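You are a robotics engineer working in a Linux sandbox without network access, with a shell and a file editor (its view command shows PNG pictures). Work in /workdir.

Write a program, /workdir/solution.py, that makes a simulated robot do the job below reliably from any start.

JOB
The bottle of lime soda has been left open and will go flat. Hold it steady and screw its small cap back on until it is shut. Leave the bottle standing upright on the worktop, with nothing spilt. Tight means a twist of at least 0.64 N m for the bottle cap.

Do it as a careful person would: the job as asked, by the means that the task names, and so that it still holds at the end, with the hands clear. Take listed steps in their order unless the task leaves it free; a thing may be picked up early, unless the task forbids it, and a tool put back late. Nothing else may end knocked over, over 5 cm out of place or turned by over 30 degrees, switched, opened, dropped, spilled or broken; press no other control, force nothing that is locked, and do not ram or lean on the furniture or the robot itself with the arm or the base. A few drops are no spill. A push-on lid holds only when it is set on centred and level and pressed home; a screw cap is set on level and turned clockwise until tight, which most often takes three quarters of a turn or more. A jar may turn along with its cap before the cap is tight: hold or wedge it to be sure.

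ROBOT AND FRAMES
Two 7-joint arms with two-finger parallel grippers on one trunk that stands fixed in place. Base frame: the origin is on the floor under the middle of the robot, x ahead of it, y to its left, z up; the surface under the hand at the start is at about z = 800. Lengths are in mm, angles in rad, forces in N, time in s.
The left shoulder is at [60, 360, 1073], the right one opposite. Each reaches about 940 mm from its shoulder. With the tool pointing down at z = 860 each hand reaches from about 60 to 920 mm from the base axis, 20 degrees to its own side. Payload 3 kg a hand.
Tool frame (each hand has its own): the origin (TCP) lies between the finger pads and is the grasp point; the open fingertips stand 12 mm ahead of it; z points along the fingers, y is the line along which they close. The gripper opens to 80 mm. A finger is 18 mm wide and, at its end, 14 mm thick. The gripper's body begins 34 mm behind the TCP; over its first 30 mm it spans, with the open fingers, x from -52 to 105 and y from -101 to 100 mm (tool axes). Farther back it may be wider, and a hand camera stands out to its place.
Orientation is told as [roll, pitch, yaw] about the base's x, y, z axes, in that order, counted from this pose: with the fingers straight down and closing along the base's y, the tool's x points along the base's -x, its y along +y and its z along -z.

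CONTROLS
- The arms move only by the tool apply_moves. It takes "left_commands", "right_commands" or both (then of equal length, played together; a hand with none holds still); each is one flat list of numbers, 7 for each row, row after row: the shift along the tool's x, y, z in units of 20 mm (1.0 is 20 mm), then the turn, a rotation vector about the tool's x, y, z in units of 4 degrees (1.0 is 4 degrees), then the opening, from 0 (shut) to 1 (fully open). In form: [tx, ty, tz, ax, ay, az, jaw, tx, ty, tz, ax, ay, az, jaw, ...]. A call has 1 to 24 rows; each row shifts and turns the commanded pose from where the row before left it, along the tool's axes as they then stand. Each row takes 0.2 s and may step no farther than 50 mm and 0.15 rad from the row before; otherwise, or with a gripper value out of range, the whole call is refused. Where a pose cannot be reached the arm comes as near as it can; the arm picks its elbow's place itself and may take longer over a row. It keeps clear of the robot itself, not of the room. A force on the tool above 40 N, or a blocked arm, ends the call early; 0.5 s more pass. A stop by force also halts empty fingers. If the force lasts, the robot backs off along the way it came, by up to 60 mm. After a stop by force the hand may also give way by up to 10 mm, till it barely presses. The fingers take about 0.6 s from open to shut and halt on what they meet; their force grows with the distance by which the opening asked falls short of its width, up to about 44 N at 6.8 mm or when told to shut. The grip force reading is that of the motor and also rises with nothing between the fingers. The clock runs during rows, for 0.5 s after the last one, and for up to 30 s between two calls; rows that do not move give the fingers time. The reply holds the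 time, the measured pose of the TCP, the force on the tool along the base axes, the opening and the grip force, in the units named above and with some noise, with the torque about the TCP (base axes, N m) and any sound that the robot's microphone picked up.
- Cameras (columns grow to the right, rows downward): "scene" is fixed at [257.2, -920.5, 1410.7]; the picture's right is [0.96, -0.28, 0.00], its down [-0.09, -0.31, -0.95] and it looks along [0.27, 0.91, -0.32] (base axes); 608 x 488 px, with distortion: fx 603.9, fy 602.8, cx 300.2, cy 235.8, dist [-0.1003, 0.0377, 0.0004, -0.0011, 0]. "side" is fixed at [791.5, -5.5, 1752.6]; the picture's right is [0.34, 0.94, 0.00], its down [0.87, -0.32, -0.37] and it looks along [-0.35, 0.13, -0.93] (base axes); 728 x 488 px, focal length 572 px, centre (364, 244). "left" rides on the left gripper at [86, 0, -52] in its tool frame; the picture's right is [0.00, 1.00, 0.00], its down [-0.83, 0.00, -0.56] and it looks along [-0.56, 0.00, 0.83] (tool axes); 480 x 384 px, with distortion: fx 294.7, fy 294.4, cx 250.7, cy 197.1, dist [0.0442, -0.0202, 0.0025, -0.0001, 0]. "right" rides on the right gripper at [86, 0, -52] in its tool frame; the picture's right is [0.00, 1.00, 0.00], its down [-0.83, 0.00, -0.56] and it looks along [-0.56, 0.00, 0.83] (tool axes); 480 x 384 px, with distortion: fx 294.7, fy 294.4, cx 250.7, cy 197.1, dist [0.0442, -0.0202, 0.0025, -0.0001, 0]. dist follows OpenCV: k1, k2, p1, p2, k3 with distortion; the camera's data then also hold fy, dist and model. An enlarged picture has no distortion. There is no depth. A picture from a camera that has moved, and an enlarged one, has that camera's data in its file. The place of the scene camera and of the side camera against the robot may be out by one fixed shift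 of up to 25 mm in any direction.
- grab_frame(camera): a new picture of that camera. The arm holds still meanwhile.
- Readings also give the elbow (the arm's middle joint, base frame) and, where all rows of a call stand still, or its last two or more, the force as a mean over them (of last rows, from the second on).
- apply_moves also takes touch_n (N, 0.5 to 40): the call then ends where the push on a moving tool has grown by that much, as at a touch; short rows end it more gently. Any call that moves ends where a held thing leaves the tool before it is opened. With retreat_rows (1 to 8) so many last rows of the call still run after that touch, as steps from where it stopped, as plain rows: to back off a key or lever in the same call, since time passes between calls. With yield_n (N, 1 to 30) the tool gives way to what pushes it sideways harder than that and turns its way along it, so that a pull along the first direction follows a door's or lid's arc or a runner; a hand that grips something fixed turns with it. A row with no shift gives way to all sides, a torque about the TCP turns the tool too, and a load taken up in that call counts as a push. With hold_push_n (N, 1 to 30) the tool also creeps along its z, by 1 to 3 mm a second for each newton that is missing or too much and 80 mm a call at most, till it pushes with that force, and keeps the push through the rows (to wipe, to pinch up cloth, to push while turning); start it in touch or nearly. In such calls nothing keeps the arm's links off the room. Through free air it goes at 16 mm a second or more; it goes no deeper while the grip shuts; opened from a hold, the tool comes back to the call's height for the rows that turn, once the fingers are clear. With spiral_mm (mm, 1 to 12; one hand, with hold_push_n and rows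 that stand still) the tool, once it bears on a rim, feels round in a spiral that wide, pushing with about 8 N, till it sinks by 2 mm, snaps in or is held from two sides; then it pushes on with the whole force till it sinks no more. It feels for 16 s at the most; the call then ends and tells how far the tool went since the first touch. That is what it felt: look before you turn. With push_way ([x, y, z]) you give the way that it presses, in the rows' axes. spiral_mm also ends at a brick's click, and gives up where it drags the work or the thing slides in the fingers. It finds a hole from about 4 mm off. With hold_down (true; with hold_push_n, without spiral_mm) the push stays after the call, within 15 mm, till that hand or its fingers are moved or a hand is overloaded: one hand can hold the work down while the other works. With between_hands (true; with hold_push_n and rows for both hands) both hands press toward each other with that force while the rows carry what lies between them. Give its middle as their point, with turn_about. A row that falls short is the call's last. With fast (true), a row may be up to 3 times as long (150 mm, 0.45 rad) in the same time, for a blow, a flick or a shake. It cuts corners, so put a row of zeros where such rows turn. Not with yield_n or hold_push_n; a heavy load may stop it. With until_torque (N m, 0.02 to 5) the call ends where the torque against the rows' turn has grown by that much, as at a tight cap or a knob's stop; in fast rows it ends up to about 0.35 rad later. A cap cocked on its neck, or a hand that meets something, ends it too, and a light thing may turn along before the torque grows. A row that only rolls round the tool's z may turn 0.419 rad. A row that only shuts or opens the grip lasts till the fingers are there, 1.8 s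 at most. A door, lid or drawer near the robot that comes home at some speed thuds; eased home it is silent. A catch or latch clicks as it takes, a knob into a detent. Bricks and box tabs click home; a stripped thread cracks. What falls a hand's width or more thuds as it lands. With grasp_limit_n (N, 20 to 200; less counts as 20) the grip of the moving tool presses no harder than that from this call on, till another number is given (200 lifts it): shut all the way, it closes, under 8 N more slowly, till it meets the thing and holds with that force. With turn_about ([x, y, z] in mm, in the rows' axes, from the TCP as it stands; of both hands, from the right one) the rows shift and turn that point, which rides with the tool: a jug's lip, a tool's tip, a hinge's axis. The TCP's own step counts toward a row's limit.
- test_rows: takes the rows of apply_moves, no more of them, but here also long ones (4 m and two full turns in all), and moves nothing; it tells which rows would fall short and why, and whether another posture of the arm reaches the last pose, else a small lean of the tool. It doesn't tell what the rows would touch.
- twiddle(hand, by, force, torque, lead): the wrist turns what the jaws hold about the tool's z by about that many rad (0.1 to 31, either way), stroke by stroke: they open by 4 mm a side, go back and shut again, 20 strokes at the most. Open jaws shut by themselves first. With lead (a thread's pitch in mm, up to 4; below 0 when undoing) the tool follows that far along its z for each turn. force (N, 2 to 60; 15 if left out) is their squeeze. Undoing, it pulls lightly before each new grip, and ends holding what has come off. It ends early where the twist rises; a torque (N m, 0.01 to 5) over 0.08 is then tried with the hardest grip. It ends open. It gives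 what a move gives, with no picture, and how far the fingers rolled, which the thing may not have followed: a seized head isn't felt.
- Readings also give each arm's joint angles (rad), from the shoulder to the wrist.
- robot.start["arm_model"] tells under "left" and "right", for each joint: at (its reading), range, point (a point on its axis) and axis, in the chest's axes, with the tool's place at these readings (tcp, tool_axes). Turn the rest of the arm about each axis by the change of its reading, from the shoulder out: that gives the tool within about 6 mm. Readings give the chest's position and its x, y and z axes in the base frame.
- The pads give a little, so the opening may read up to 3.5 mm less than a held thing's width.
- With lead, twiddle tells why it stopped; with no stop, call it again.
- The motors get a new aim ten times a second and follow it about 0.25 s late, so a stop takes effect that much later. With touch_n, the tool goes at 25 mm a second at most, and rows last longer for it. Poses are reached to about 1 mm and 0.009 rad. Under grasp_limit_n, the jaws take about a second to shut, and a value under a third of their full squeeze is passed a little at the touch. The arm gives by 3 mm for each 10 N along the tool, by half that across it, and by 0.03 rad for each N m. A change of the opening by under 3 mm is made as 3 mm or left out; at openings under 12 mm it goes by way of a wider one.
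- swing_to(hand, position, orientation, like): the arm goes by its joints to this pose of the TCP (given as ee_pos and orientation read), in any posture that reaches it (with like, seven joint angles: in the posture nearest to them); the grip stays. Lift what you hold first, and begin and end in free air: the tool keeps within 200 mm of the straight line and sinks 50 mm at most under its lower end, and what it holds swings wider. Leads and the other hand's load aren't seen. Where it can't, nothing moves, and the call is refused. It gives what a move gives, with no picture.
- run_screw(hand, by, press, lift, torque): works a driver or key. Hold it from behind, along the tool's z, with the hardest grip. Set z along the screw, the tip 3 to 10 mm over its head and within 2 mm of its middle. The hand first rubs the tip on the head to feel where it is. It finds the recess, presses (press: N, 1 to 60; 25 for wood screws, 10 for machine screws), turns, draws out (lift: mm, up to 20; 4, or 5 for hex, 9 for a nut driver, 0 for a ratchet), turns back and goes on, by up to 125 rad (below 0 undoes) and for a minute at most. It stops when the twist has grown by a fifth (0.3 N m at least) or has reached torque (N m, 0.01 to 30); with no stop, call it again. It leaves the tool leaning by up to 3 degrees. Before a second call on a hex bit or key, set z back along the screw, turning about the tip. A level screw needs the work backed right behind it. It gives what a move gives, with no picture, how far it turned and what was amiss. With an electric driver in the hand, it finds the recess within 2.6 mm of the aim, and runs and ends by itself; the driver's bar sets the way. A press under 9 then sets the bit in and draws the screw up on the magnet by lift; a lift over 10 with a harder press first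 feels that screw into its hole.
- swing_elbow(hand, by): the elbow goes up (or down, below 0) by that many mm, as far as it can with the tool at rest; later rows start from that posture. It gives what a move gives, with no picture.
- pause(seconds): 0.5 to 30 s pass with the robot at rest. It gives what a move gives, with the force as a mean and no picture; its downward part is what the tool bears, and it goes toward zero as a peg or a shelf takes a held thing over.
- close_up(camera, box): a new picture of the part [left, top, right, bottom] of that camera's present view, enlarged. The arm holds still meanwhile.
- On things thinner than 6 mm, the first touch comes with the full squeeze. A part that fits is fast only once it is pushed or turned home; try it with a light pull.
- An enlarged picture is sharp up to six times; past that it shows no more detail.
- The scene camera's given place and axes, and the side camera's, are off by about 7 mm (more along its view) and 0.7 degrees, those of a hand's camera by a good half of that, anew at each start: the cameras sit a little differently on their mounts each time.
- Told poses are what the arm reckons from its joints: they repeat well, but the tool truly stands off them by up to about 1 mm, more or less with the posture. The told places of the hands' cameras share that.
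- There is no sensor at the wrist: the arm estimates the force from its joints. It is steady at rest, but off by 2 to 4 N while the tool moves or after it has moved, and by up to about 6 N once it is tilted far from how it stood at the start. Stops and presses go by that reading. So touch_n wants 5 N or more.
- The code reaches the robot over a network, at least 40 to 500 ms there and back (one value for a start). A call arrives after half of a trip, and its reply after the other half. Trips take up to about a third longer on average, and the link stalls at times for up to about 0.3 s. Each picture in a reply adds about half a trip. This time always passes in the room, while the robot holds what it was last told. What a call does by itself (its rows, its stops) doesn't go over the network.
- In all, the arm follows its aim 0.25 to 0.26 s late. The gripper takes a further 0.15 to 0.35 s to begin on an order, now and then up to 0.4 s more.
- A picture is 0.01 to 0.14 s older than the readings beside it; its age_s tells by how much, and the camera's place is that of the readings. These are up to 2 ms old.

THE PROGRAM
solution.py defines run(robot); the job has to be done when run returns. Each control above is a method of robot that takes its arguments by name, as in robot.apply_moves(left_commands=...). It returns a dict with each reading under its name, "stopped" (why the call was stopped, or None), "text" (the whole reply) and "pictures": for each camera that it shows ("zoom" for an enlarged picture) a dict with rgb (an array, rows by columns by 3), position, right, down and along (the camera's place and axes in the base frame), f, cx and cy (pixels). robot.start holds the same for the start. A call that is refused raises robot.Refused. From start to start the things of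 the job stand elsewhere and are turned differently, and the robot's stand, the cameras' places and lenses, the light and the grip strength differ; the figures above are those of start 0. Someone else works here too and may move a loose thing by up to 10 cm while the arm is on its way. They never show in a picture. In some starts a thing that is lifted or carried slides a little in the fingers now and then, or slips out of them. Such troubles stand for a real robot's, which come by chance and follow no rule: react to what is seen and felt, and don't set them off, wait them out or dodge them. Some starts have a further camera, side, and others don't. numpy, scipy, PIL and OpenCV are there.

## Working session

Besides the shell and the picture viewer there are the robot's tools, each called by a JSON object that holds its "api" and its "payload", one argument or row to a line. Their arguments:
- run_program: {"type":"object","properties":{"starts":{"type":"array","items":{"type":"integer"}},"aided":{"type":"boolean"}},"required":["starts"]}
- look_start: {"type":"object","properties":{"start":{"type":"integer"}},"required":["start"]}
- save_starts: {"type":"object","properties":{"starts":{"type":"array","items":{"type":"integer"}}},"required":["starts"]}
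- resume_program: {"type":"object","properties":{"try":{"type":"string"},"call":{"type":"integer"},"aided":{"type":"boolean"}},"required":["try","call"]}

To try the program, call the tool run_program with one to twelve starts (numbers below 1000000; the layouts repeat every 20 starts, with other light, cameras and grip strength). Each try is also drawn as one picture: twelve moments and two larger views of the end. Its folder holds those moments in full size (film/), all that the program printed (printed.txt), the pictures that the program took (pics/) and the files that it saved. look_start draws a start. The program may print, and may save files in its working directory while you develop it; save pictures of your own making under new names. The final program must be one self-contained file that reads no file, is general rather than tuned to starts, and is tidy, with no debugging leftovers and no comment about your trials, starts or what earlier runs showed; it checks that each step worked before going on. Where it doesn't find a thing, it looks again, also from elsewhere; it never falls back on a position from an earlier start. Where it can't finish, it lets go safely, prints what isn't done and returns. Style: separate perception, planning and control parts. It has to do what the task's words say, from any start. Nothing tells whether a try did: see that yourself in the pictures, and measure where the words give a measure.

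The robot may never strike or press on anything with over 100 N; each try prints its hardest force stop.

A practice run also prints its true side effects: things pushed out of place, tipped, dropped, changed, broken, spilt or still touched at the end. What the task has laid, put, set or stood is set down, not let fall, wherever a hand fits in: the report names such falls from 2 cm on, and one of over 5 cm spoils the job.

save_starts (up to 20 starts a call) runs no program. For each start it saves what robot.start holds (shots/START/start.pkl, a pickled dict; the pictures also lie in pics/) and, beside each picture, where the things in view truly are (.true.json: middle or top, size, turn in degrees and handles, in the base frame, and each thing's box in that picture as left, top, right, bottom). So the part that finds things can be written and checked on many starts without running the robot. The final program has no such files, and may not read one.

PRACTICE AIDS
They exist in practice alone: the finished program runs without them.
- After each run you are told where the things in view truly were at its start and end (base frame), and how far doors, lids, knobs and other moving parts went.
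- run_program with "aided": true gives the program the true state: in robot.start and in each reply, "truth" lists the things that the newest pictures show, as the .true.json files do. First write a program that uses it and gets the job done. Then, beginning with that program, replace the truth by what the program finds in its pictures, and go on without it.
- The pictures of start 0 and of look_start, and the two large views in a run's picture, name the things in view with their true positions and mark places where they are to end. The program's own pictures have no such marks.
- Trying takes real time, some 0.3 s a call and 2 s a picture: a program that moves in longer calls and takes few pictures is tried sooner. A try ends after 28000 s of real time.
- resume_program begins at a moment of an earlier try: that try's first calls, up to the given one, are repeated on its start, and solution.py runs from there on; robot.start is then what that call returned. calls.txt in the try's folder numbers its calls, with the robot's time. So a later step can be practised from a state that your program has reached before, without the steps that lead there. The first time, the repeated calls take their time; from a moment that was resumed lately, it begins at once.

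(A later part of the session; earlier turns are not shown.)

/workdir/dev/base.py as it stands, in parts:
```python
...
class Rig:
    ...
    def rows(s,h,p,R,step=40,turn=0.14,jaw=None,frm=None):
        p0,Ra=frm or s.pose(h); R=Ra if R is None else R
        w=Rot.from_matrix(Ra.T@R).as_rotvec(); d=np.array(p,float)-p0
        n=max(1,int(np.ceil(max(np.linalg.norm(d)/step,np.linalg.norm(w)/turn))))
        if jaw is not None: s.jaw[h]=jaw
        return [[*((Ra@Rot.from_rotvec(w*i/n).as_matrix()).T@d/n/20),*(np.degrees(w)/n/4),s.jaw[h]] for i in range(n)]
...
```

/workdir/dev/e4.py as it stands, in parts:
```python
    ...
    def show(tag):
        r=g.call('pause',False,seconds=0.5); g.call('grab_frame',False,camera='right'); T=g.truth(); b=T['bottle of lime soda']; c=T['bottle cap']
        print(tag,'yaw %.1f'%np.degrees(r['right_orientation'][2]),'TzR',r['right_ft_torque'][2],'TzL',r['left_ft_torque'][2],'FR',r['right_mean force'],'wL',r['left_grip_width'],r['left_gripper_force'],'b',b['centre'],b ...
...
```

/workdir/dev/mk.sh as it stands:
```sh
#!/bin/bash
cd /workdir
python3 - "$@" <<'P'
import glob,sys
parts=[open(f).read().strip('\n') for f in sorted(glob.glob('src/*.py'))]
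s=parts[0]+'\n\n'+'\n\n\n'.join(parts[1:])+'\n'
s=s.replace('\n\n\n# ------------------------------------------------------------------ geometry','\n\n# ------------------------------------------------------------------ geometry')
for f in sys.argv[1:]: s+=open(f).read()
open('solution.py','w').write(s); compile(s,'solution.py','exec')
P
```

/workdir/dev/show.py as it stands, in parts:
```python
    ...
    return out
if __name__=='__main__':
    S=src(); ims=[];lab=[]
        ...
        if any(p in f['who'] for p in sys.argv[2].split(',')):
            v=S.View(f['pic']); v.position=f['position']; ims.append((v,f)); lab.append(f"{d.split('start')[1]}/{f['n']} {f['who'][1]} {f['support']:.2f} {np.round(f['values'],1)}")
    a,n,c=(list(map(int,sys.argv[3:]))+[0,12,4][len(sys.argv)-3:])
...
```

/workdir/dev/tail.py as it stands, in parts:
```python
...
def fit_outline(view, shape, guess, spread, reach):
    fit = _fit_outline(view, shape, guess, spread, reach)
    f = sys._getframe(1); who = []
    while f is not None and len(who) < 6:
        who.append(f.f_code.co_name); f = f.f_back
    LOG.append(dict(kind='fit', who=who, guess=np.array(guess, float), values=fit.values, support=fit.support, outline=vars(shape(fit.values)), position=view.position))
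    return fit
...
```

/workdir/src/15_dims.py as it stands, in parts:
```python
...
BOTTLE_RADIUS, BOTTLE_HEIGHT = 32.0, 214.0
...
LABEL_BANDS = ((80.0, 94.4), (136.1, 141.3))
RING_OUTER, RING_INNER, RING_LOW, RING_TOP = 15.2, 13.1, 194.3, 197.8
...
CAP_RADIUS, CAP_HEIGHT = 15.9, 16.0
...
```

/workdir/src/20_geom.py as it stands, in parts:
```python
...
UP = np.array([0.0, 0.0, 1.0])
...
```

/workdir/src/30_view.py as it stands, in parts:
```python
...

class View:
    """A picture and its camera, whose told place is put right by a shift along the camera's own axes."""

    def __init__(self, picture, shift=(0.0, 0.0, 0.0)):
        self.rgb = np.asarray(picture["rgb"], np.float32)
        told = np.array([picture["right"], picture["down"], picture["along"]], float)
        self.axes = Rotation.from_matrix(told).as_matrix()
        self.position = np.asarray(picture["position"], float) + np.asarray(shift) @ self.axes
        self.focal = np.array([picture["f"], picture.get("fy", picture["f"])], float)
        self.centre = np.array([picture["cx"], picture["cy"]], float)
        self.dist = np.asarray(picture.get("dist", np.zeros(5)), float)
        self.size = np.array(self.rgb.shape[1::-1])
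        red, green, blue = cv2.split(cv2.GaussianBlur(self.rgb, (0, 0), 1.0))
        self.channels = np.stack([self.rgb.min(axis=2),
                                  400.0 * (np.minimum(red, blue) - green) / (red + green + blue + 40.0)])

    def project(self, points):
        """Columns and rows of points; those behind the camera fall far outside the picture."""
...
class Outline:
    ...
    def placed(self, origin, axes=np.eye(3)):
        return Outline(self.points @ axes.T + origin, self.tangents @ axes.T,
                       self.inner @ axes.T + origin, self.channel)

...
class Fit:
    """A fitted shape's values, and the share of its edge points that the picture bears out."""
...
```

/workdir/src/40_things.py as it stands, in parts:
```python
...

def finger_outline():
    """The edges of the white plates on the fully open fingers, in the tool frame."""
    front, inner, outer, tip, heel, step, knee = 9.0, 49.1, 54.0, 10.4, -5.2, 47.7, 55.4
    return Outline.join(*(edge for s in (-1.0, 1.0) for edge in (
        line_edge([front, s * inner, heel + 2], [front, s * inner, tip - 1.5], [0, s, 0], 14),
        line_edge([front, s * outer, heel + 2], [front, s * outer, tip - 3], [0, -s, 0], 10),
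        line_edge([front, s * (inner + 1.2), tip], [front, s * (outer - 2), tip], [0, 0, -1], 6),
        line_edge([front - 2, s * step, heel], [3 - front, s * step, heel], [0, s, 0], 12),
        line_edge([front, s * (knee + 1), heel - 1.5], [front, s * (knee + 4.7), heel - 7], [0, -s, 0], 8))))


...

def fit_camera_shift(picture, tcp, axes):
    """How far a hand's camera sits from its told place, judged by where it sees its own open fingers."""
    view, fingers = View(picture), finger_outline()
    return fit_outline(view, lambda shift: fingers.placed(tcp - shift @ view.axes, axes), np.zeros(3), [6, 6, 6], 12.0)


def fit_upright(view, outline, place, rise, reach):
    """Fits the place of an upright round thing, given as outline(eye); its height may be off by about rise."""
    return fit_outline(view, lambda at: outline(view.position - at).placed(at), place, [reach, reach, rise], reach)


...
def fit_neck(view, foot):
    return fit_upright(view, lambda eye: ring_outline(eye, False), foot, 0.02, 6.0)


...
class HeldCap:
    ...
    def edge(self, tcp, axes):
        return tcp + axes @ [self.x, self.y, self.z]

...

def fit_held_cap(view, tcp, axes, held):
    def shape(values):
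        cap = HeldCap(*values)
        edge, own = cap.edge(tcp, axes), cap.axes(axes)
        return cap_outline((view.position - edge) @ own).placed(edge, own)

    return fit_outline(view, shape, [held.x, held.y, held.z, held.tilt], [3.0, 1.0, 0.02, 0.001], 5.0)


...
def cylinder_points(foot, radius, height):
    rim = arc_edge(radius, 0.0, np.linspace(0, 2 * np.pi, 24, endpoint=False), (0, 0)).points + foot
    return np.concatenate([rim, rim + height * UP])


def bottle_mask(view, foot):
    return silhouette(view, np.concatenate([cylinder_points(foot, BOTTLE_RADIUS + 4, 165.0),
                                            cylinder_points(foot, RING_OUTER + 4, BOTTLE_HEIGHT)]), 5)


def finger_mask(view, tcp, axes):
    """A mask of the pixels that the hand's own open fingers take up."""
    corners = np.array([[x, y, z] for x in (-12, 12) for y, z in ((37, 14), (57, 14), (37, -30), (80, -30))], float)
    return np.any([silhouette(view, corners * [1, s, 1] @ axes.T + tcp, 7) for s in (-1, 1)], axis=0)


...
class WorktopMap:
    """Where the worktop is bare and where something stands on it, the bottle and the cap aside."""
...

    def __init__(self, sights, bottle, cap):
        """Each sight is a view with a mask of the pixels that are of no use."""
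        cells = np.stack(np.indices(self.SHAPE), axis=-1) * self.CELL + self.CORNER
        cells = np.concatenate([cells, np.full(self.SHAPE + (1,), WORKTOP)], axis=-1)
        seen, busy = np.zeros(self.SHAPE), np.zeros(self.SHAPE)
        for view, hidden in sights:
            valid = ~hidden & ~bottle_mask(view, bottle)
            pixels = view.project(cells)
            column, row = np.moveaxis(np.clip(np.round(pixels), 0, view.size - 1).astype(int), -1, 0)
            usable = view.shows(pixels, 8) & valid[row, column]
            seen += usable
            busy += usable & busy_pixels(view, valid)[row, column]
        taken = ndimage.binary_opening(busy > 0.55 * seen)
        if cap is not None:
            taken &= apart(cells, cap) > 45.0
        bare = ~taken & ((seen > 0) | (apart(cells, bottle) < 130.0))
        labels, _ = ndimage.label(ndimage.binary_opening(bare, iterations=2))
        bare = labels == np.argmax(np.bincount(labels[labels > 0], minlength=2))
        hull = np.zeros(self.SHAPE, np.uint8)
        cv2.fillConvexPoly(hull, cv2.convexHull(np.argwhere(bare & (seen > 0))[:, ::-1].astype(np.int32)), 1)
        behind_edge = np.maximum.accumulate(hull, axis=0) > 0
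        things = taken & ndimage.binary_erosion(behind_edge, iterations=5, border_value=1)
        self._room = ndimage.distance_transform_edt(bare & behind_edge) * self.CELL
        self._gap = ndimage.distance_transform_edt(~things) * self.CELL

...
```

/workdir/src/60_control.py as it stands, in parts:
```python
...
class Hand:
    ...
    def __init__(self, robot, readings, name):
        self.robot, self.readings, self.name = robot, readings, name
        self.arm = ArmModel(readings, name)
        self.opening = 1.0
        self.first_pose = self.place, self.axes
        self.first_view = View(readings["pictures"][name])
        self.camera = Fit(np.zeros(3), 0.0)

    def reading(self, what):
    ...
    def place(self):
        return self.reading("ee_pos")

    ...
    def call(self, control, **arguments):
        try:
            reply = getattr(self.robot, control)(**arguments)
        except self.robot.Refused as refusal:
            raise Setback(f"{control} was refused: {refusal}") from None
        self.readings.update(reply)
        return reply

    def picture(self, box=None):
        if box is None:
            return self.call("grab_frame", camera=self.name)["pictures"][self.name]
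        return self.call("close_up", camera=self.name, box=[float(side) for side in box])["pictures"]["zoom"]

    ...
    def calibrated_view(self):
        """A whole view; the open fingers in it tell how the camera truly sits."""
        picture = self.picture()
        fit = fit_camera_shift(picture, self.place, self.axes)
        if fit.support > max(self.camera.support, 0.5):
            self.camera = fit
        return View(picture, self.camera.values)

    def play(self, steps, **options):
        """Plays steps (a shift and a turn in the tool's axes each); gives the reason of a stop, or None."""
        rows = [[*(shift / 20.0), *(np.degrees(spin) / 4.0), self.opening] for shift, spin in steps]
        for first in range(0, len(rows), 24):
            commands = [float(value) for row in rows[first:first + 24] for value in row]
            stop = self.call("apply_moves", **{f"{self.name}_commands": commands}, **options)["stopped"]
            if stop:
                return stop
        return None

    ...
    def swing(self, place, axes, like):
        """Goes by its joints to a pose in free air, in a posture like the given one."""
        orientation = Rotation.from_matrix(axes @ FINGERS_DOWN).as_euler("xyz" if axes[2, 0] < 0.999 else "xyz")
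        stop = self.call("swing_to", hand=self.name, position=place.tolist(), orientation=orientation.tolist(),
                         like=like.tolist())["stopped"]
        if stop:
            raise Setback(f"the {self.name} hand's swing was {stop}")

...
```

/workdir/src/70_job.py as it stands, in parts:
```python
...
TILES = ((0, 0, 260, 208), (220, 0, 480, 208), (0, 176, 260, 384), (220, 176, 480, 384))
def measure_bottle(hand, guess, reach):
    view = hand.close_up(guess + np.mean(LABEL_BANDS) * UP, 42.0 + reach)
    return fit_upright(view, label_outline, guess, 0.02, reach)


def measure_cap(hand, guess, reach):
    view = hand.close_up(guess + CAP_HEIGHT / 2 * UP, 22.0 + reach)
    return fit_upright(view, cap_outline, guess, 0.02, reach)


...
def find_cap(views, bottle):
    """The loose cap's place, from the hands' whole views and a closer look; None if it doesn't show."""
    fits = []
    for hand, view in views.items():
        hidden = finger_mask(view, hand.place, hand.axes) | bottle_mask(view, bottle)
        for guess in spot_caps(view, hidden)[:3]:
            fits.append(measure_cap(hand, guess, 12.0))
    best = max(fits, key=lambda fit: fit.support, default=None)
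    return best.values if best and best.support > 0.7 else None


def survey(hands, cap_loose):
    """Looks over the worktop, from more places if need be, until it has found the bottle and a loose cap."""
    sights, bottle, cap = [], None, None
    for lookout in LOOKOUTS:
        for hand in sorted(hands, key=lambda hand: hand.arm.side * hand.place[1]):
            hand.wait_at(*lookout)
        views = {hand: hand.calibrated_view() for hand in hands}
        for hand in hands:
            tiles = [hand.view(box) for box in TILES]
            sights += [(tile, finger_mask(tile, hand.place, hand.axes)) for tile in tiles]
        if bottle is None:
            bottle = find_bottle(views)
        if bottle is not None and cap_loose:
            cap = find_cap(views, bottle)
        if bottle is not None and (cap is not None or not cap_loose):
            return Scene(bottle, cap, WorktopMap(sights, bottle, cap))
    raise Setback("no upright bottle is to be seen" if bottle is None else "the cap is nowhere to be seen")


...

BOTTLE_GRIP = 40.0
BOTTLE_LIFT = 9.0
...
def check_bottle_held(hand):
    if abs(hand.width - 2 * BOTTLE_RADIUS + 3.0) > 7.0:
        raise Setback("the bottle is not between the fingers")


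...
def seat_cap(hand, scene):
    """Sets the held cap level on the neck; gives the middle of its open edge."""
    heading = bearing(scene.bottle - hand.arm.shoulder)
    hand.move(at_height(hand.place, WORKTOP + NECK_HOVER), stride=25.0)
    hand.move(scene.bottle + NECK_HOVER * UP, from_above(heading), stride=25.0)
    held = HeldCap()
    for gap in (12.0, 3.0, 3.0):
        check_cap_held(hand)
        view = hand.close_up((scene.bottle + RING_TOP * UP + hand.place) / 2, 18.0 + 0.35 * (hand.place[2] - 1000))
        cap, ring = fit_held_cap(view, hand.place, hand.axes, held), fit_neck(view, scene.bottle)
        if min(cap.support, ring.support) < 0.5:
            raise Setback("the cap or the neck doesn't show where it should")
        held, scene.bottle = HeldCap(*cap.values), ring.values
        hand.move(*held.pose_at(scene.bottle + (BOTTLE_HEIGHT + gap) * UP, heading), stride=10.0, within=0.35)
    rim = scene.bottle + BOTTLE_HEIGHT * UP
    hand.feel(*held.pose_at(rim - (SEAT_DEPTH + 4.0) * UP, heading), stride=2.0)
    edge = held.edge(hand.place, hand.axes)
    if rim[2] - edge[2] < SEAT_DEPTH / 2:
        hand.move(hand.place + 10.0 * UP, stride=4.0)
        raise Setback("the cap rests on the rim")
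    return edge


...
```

View /workdir/dev/v.png

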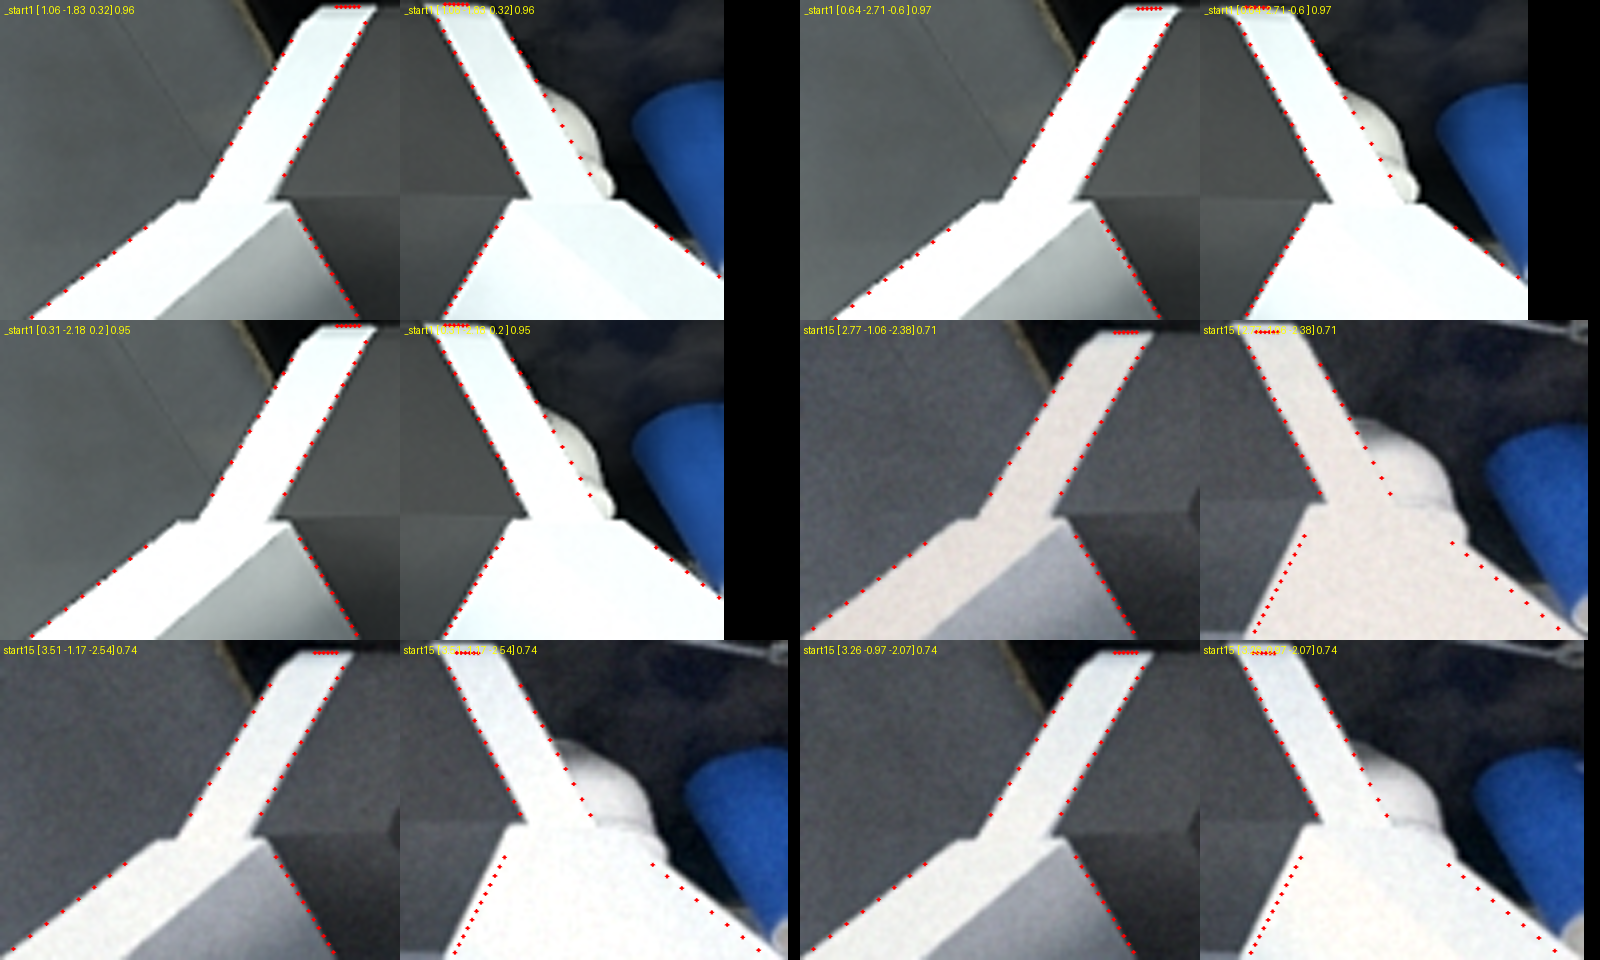

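```bash
cd /workdir && python3 - <<'E'
import re
def sub(f,a,b,n=1):
    s=open(f).read(); assert s.count(a)>=1,(f,a); open(f,'w').write(s.replace(a,b) if n==0 else s.replace(a,b,n))
f='src/30_view.py'
sub(f,'''    """A picture and its camera, whose told place is put right by a shift along the camera's own axes."""

    def __init__(self, picture, shift=(0.0, 0.0, 0.0)):
        self.rgb = np.asarray(picture["rgb"], np.float32)
        told = np.array([picture["right"], picture["down"], picture["along"]], float)
        self.axes = Rotation.from_matrix(told).as_matrix()
        self.position = np.asarray(picture["position"], float) + np.asarray(shift) @ self.axes
''','''    """A picture from a hand's camera, with the poses of the camera and of the tool."""

    def __init__(self, picture, mount):
        self.rgb = np.asarray(picture["rgb"], np.float32)
        position, axes = told_pose(picture)
        self.tcp, self.tool = position + mount.tcp @ axes, axes.T @ mount.tool
        self.position = position + mount.error[:3] @ axes
        self.axes = Rotation.from_rotvec(mount.error[3:]).as_matrix() @ axes
''')
sub(f,'''class View:''','''def told_pose(picture):
    """A camera's told place, and its right, down and along as rows."""
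    axes = Rotation.from_matrix([picture["right"], picture["down"], picture["along"]]).as_matrix()
    return np.array(picture["position"], float), axes


class Mount:
    """The tool's pose in its camera's told axes, and the shift and turn by which the camera truly sits off."""

    def __init__(self, picture, tcp, tool):
        position, axes = told_pose(picture)
        self.tcp, self.tool = axes @ (tcp - position), axes @ tool
        self.error, self.support = np.zeros(6), 0.0


class View:''')
f='src/40_things.py'
s=open(f).read(); a=s.index('def fit_camera_shift'); b=s.index('def fit_upright')
s=s[:a]+'''def fit_mount_error(view, width):
    """The shift and turn by which a camera sits off from the view's pose, judged by the open fingers in it."""
    fingers = finger_outline(width)

    def shape(error):
        spin = Rotation.from_rotvec(error[3:] @ view.axes).as_matrix()
        return fingers.placed(view.position + spin @ (view.tcp - view.position - error[:3] @ view.axes), spin @ view.tool)

    return fit_outline(view, shape, np.zeros(6), [3.0, 3.0, 4.0, 0.008, 0.008, 0.012], 12.0)


'''+s[b:]
s=s.replace('''def finger_outline():
    """The edges of the white plates on the fully open fingers, in the tool frame."""
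    front, inner, outer, tip, heel, step, knee = 9.0, 49.1, 54.0, 10.4, -5.2, 47.7, 55.4
''','''def finger_outline(width):
    """The edges of the white plates on the fingers at that opening, in the tool frame."""
    front, tip, heel = 9.0, 10.4, -5.2
    inner, outer, step, knee = width / 2 + np.array([9.1, 14.0, 7.7, 15.4])
''')
s=s.replace("def fit_held_cap(view, tcp, axes, held):","def fit_held_cap(view, held):").replace("cap.edge(tcp, axes), cap.axes(axes)","cap.edge(view.tcp, view.tool), cap.axes(view.tool)")
s=s.replace("def finger_mask(view, tcp, axes):","def finger_mask(view):").replace("@ axes.T + tcp, 7)","@ view.tool.T + view.tcp, 7)")
s=s.replace('''    def __init__(self, sights, bottle, cap):
        """Each sight is a view with a mask of the pixels that are of no use."""
''','''    def __init__(self, views, bottle, cap):
''').replace('''        for view, hidden in sights:
            valid = ~hidden & ~bottle_mask(view, bottle)''','''        for view in views:
            valid = ~finger_mask(view) & ~bottle_mask(view, bottle)''')
open(f,'w').write(s)
f='src/60_control.py'
sub(f,'''        self.first_pose = self.place, self.axes
        self.first_view = View(readings["pictures"][name])
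        self.camera = Fit(np.zeros(3), 0.0)
''','''        self.mount = Mount(readings["pictures"][name], self.place, self.axes)
        self.last_view = View(readings["pictures"][name], self.mount)
''')
s=open(f).read(); a=s.index('    def picture(self'); b=s.index('    def play(')
s=s[:a]+'''    def whole_view(self):
        """A view of all that the camera sees; the open fingers in it tell how the camera truly sits."""
        picture = self.call("grab_frame", camera=self.name)["pictures"][self.name]
        fit = fit_mount_error(View(picture, self.mount), self.width)
        if fit.support > max(self.mount.support + 0.05, 0.5):
            self.mount.error, self.mount.support = self.mount.error + fit.values, fit.support
        self.last_view = View(picture, self.mount)
        return self.last_view

    def part_view(self, box):
        picture = self.call("close_up", camera=self.name, box=[float(side) for side in box])["pictures"]["zoom"]
        return View(picture, self.mount)

    def close_up(self, points):
        """An enlarged view that takes in the points."""
        view = self.last_view
        pixels = view.project((points - self.place) @ self.axes @ view.tool.T + view.tcp)
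        low, high = pixels.min(axis=0), pixels.max(axis=0)
        half = view.size * np.clip(np.max((high - low + 8.0) / view.size), 1 / 6, 1.0) / 2
        middle = np.clip((low + high) / 2, half, view.size - half)
        return self.part_view([*(middle - half), *(middle + half)])

'''+s[b:]
s=s.replace('''as_euler("xyz" if axes[2, 0] < 0.999 else "xyz")''','''as_euler("xyz")''')
open(f,'w').write(s)
f='src/70_job.py'
sub(f,"hand.close_up(guess + np.mean(LABEL_BANDS) * UP, 42.0 + reach)","hand.close_up(cylinder_points(guess + 75.0 * UP, BOTTLE_RADIUS + reach, 70.0))")
sub(f,"hand.close_up(guess + CAP_HEIGHT / 2 * UP, 22.0 + reach)","hand.close_up(cylinder_points(guess, CAP_RADIUS + reach, CAP_HEIGHT))")
sub(f,"finger_mask(view, hand.place, hand.axes)","finger_mask(view)")
sub(f,"hand.calibrated_view()","hand.whole_view()")
sub(f,'''        for hand in hands:
            tiles = [hand.view(box) for box in TILES]
            sights += [(tile, finger_mask(tile, hand.place, hand.axes)) for tile in tiles]
''','''        tiles += [hand.part_view(box) for hand in hands for box in TILES]
''')
sub(f,"sights, bottle, cap = ","tiles, bottle, cap = ");sub(f,"WorktopMap(sights","WorktopMap(tiles")
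sub(f,"2 * BOTTLE_RADIUS + 3.0) > 7.0","2 * BOTTLE_RADIUS + 6.0) > 10.0")
sub(f,"BOTTLE_GRIP = 40.0","BOTTLE_GRIP = 35.0")
sub(f,'''        view = hand.close_up((scene.bottle + RING_TOP * UP + hand.place) / 2, 18.0 + 0.35 * (hand.place[2] - 1000))
        cap, ring = fit_held_cap(view, hand.place, hand.axes, held), fit_neck(view, scene.bottle)''','''        view = hand.close_up(np.concatenate([cylinder_points(scene.bottle + RING_LOW * UP, RING_OUTER + 4.0, 4.0),
                                             cylinder_points(hand.place, CAP_RADIUS + 3.0, 5.0)]))
        cap, ring = fit_held_cap(view, held), fit_neck(view, scene.bottle)''')
sub(f,"if min(cap.support, ring.support) < 0.5:","if min(cap.support, ring.support) < 0.35:")
sub('dev/tail.py',"position=view.position))","position=view.position, axes=view.axes, tcp=view.tcp, tool=view.tool))")
s=open('dev/show.py').read()
s=s.replace("if __name__","def view_of(S,f):\n    m=S.Mount(f['pic'],f['tcp'],f['tool']); v=S.View(f['pic'],m); v.position,v.axes=f['position'],f['axes']; return v\nif __name__").replace("v=S.View(f['pic']); v.position=f['position']; ims","v=view_of(S,f); ims")
open('dev/show.py','w').write(s)
E
dev/mk.sh dev/tail.py
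```

```text
(no output)
```

{"api": "run_program", "payload": {
  "starts": [15,1],
  "aided": true
}}

```text
start 15: the program ran to its end; ended at 173 s after 152 calls; force stops 1, the hardest at 60 N; side effects: none; picture: runs/012_start15/film.png
truly, at the start (base frame, mm): bottle of lime soda middle [550.0, 110.0, 907.0], turned -171.0 degrees; bottle cap middle [680.0, -80.0, 808.0], turned 0.0 degrees; coaster middle [830.0, -80.0, 803.0], turned 10.0 degrees
truly, at the end (base frame, mm): bottle of lime soda middle [547.0, 114.0, 907.0], turned 175.0 degrees; bottle cap middle [547.0, 114.0, 1010.0], turned 110.0 degrees
truly, parts that move: kitchen scale tare button slides from 0 (shut) to 2 (open) mm: -0 at the start, -0 to -0 on the way, -0 at the end; kettle switch turns from 0 (shut) to 14 (open) degrees: 0 at the start, 0 to 0 on the way, 0 at the end; top drawer slides from 0 (shut) to 360 (open) mm: 0 at the start, 0 to 0 on the way, 0 at the end; middle drawer slides from 0 (shut) to 360 (open) mm: 0 at the start, 0 to 0 on the way, 0 at the end
plan [551.17 109.54 800.  ] [680.66 -80.98 800.  ] 17.434914070744206 None
stroke 4.786 None 0.15999999999999998 0.06 [ 550.   110.5 1018.3]
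stroke 4.271 stopped in row 23 (right hand): the torque grew by the amount asked; the commanded pose is now the measured one -0.19 0.39 [ 549.2  111.4 1014.2]
stroke 0.08400000000000007 stopped in row 3 (right hand): the torque grew by the amount asked; the commanded pose is now the measured one -0.22999999999999998 0.47 [ 549.7  111.6 1014.2]
stroke 0.09799999999999986 stopped in row 3 (right hand): the torque grew by the amount asked; the commanded pose is now the measured one -0.22000000000000003 0.25 [ 549.1  112.2 1013.8]
stroke 0.05700000000000016 stopped in row 3 (right hand): the torque grew by the amount asked; the commanded pose is now the measured one -0.3 0.31000000000000005 [ 549.3  112.5 1013.5]
stroke 0.05799999999999983 stopped in row 2 (right hand): the torque grew by the amount asked; the commanded pose is now the measured one -0.26 0.43000000000000005 [ 549.5  112.4 1013.3]
stroke 0.052000000000000046 stopped in row 3 (right hand): the torque grew by the amount asked; the commanded pose is now the measured one -0.16 0.27 [ 548.7  112.7 1013.3]
twist -0.16 0.27
twist 0.3 -0.17999999999999997
twist 0.65 -0.61
twist 0.7300000000000001 -0.69
twist 0.86 -0.7799999999999999
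released 0.7899999999999999 -0.71 [ 548.5  112.9 1013.1]
Setback: the left hand was stopped in row 10 (right hand): the force on the tool passed its limit at 60 N (the readings are from after the stop) (hand on the other arm); the commanded pose is now the measured one.
plan [548.93 113.9  800.  ] None 10.808565684082785 None
Traceback (most recent call last):
  File "solution.py", line 1184, in run
    _run(Spy(robot))
    ~~~~^^^^^^^^^^^^
  File "solution.py", line 1151, in run
    job.attempt()
    ~~~~~~~~~~~^^
  File "solution.py", line 1131, in attempt
    pick_cap(turner, plan.pick, scene)
    ~~~~~~~~^^^^^^^^^^^^^^^^^^^^^^^^^^
  File "solution.py", line 1018, in pick_cap
    pose = top_pose(scene.cap, grasp.heading, grasp.lean, 250.0)
                               ^^^^^^^^^^^^^
AttributeError: 'NoneType' object has no attribute 'heading'

start 1: the program ran to its end; ended at 202 s after 184 calls; force stops 2, the hardest at 64 N; side effects: soda bottle tipped; soda bottle was pushed out of place; picture: runs/012_start1/film.png
truly, at the start (base frame, mm): bottle of lime soda middle [695.0, 121.0, 907.0], turned 148.0 degrees; bottle cap middle [680.0, -80.0, 808.0], turned 0.0 degrees
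truly, at the end (base frame, mm): bottle of lime soda middle [506.0, -61.0, 831.0], turned -156.0 degrees; glass mug middle [816.0, 216.0, 847.0], turned 118.0 degrees
truly, parts that move: kettle switch turns from 0 (shut) to 14 (open) degrees: 0 at the start, 0 to 0 on the way, 0 at the end; top drawer slides from 0 (shut) to 360 (open) mm: 0 at the start, 0 to 0 on the way, 0 at the end; kitchen scale tare button slides from 0 (shut) to 2 (open) mm: -0 at the start, -0 to -0 on the way, -0 at the end; electric kettle lid turns from 0 (shut) to 82 (open) degrees: -0 at the start, -0 to -0 on the way, -0 at the end; middle drawer slides from 0 (shut) to 360 (open) mm: 0 at the start, 0 to 0 on the way, 0 at the end
plan [694.98 120.48 800.  ] [679.93 -80.82 800.  ] None (np.float64(122.30213646533915), np.float64(-1.0), [(array([642.49, 130.24, 800.  ]), np.float64(1.1384410003677397)), (array([590., 140., 800.]), np.float64(1.27997314658623))])
stroke 4.741 None -0.04 -0.18 [ 589.5  143.4 1015.7]
stroke 4.222 stopped in row 22 (right hand): the torque grew by the amount asked; the commanded pose is now the measured one -0.19 0.71 [ 589.8  141.5 1010.2]
stroke 0.07499999999999996 stopped in row 3 (right hand): the torque grew by the amount asked; the commanded pose is now the measured one -0.22999999999999998 0.66 [ 589.4  142.  1010. ]
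stroke 0.06699999999999995 stopped in row 3 (right hand): the torque grew by the amount asked; the commanded pose is now the measured one -0.14999999999999997 0.66 [ 588.6  142.5 1010.2]
stroke 0.04899999999999993 stopped in row 3 (right hand): the torque grew by the amount asked; the commanded pose is now the measured one -0.07999999999999999 0.33999999999999997 [ 588.4  142.9 1009.9]
stroke 0.050000000000000044 stopped in row 2 (right hand): the torque grew by the amount asked; the commanded pose is now the measured one 0.0 0.38 [ 588.2  143.1 1009.8]
stroke 0.04400000000000004 stopped in row 3 (right hand): the torque grew by the amount asked; the commanded pose is now the measured one -0.09999999999999998 0.28 [ 587.7  143.7 1009.8]
twist -0.09999999999999998 0.28
twist 0.31000000000000005 -0.21
twist 0.79 -0.86
twist 0.61 -0.27999999999999997
twist 0.54 -0.33999999999999997
twist 0.38 -0.33999999999999997
twist 0.8200000000000001 -0.71
released 0.24000000000000005 -0.71 [ 584.8  142.9 1009.4]
Setback: the left hand was stopped in row 8 (left hand): the force on the tool passed its limit at 64 N (the readings are from after the stop) (hand on the other arm); the commanded pose is now the measured one.
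Setback: the right hand fell short of its aim.
Setback: no upright bottle is to be seen.
```

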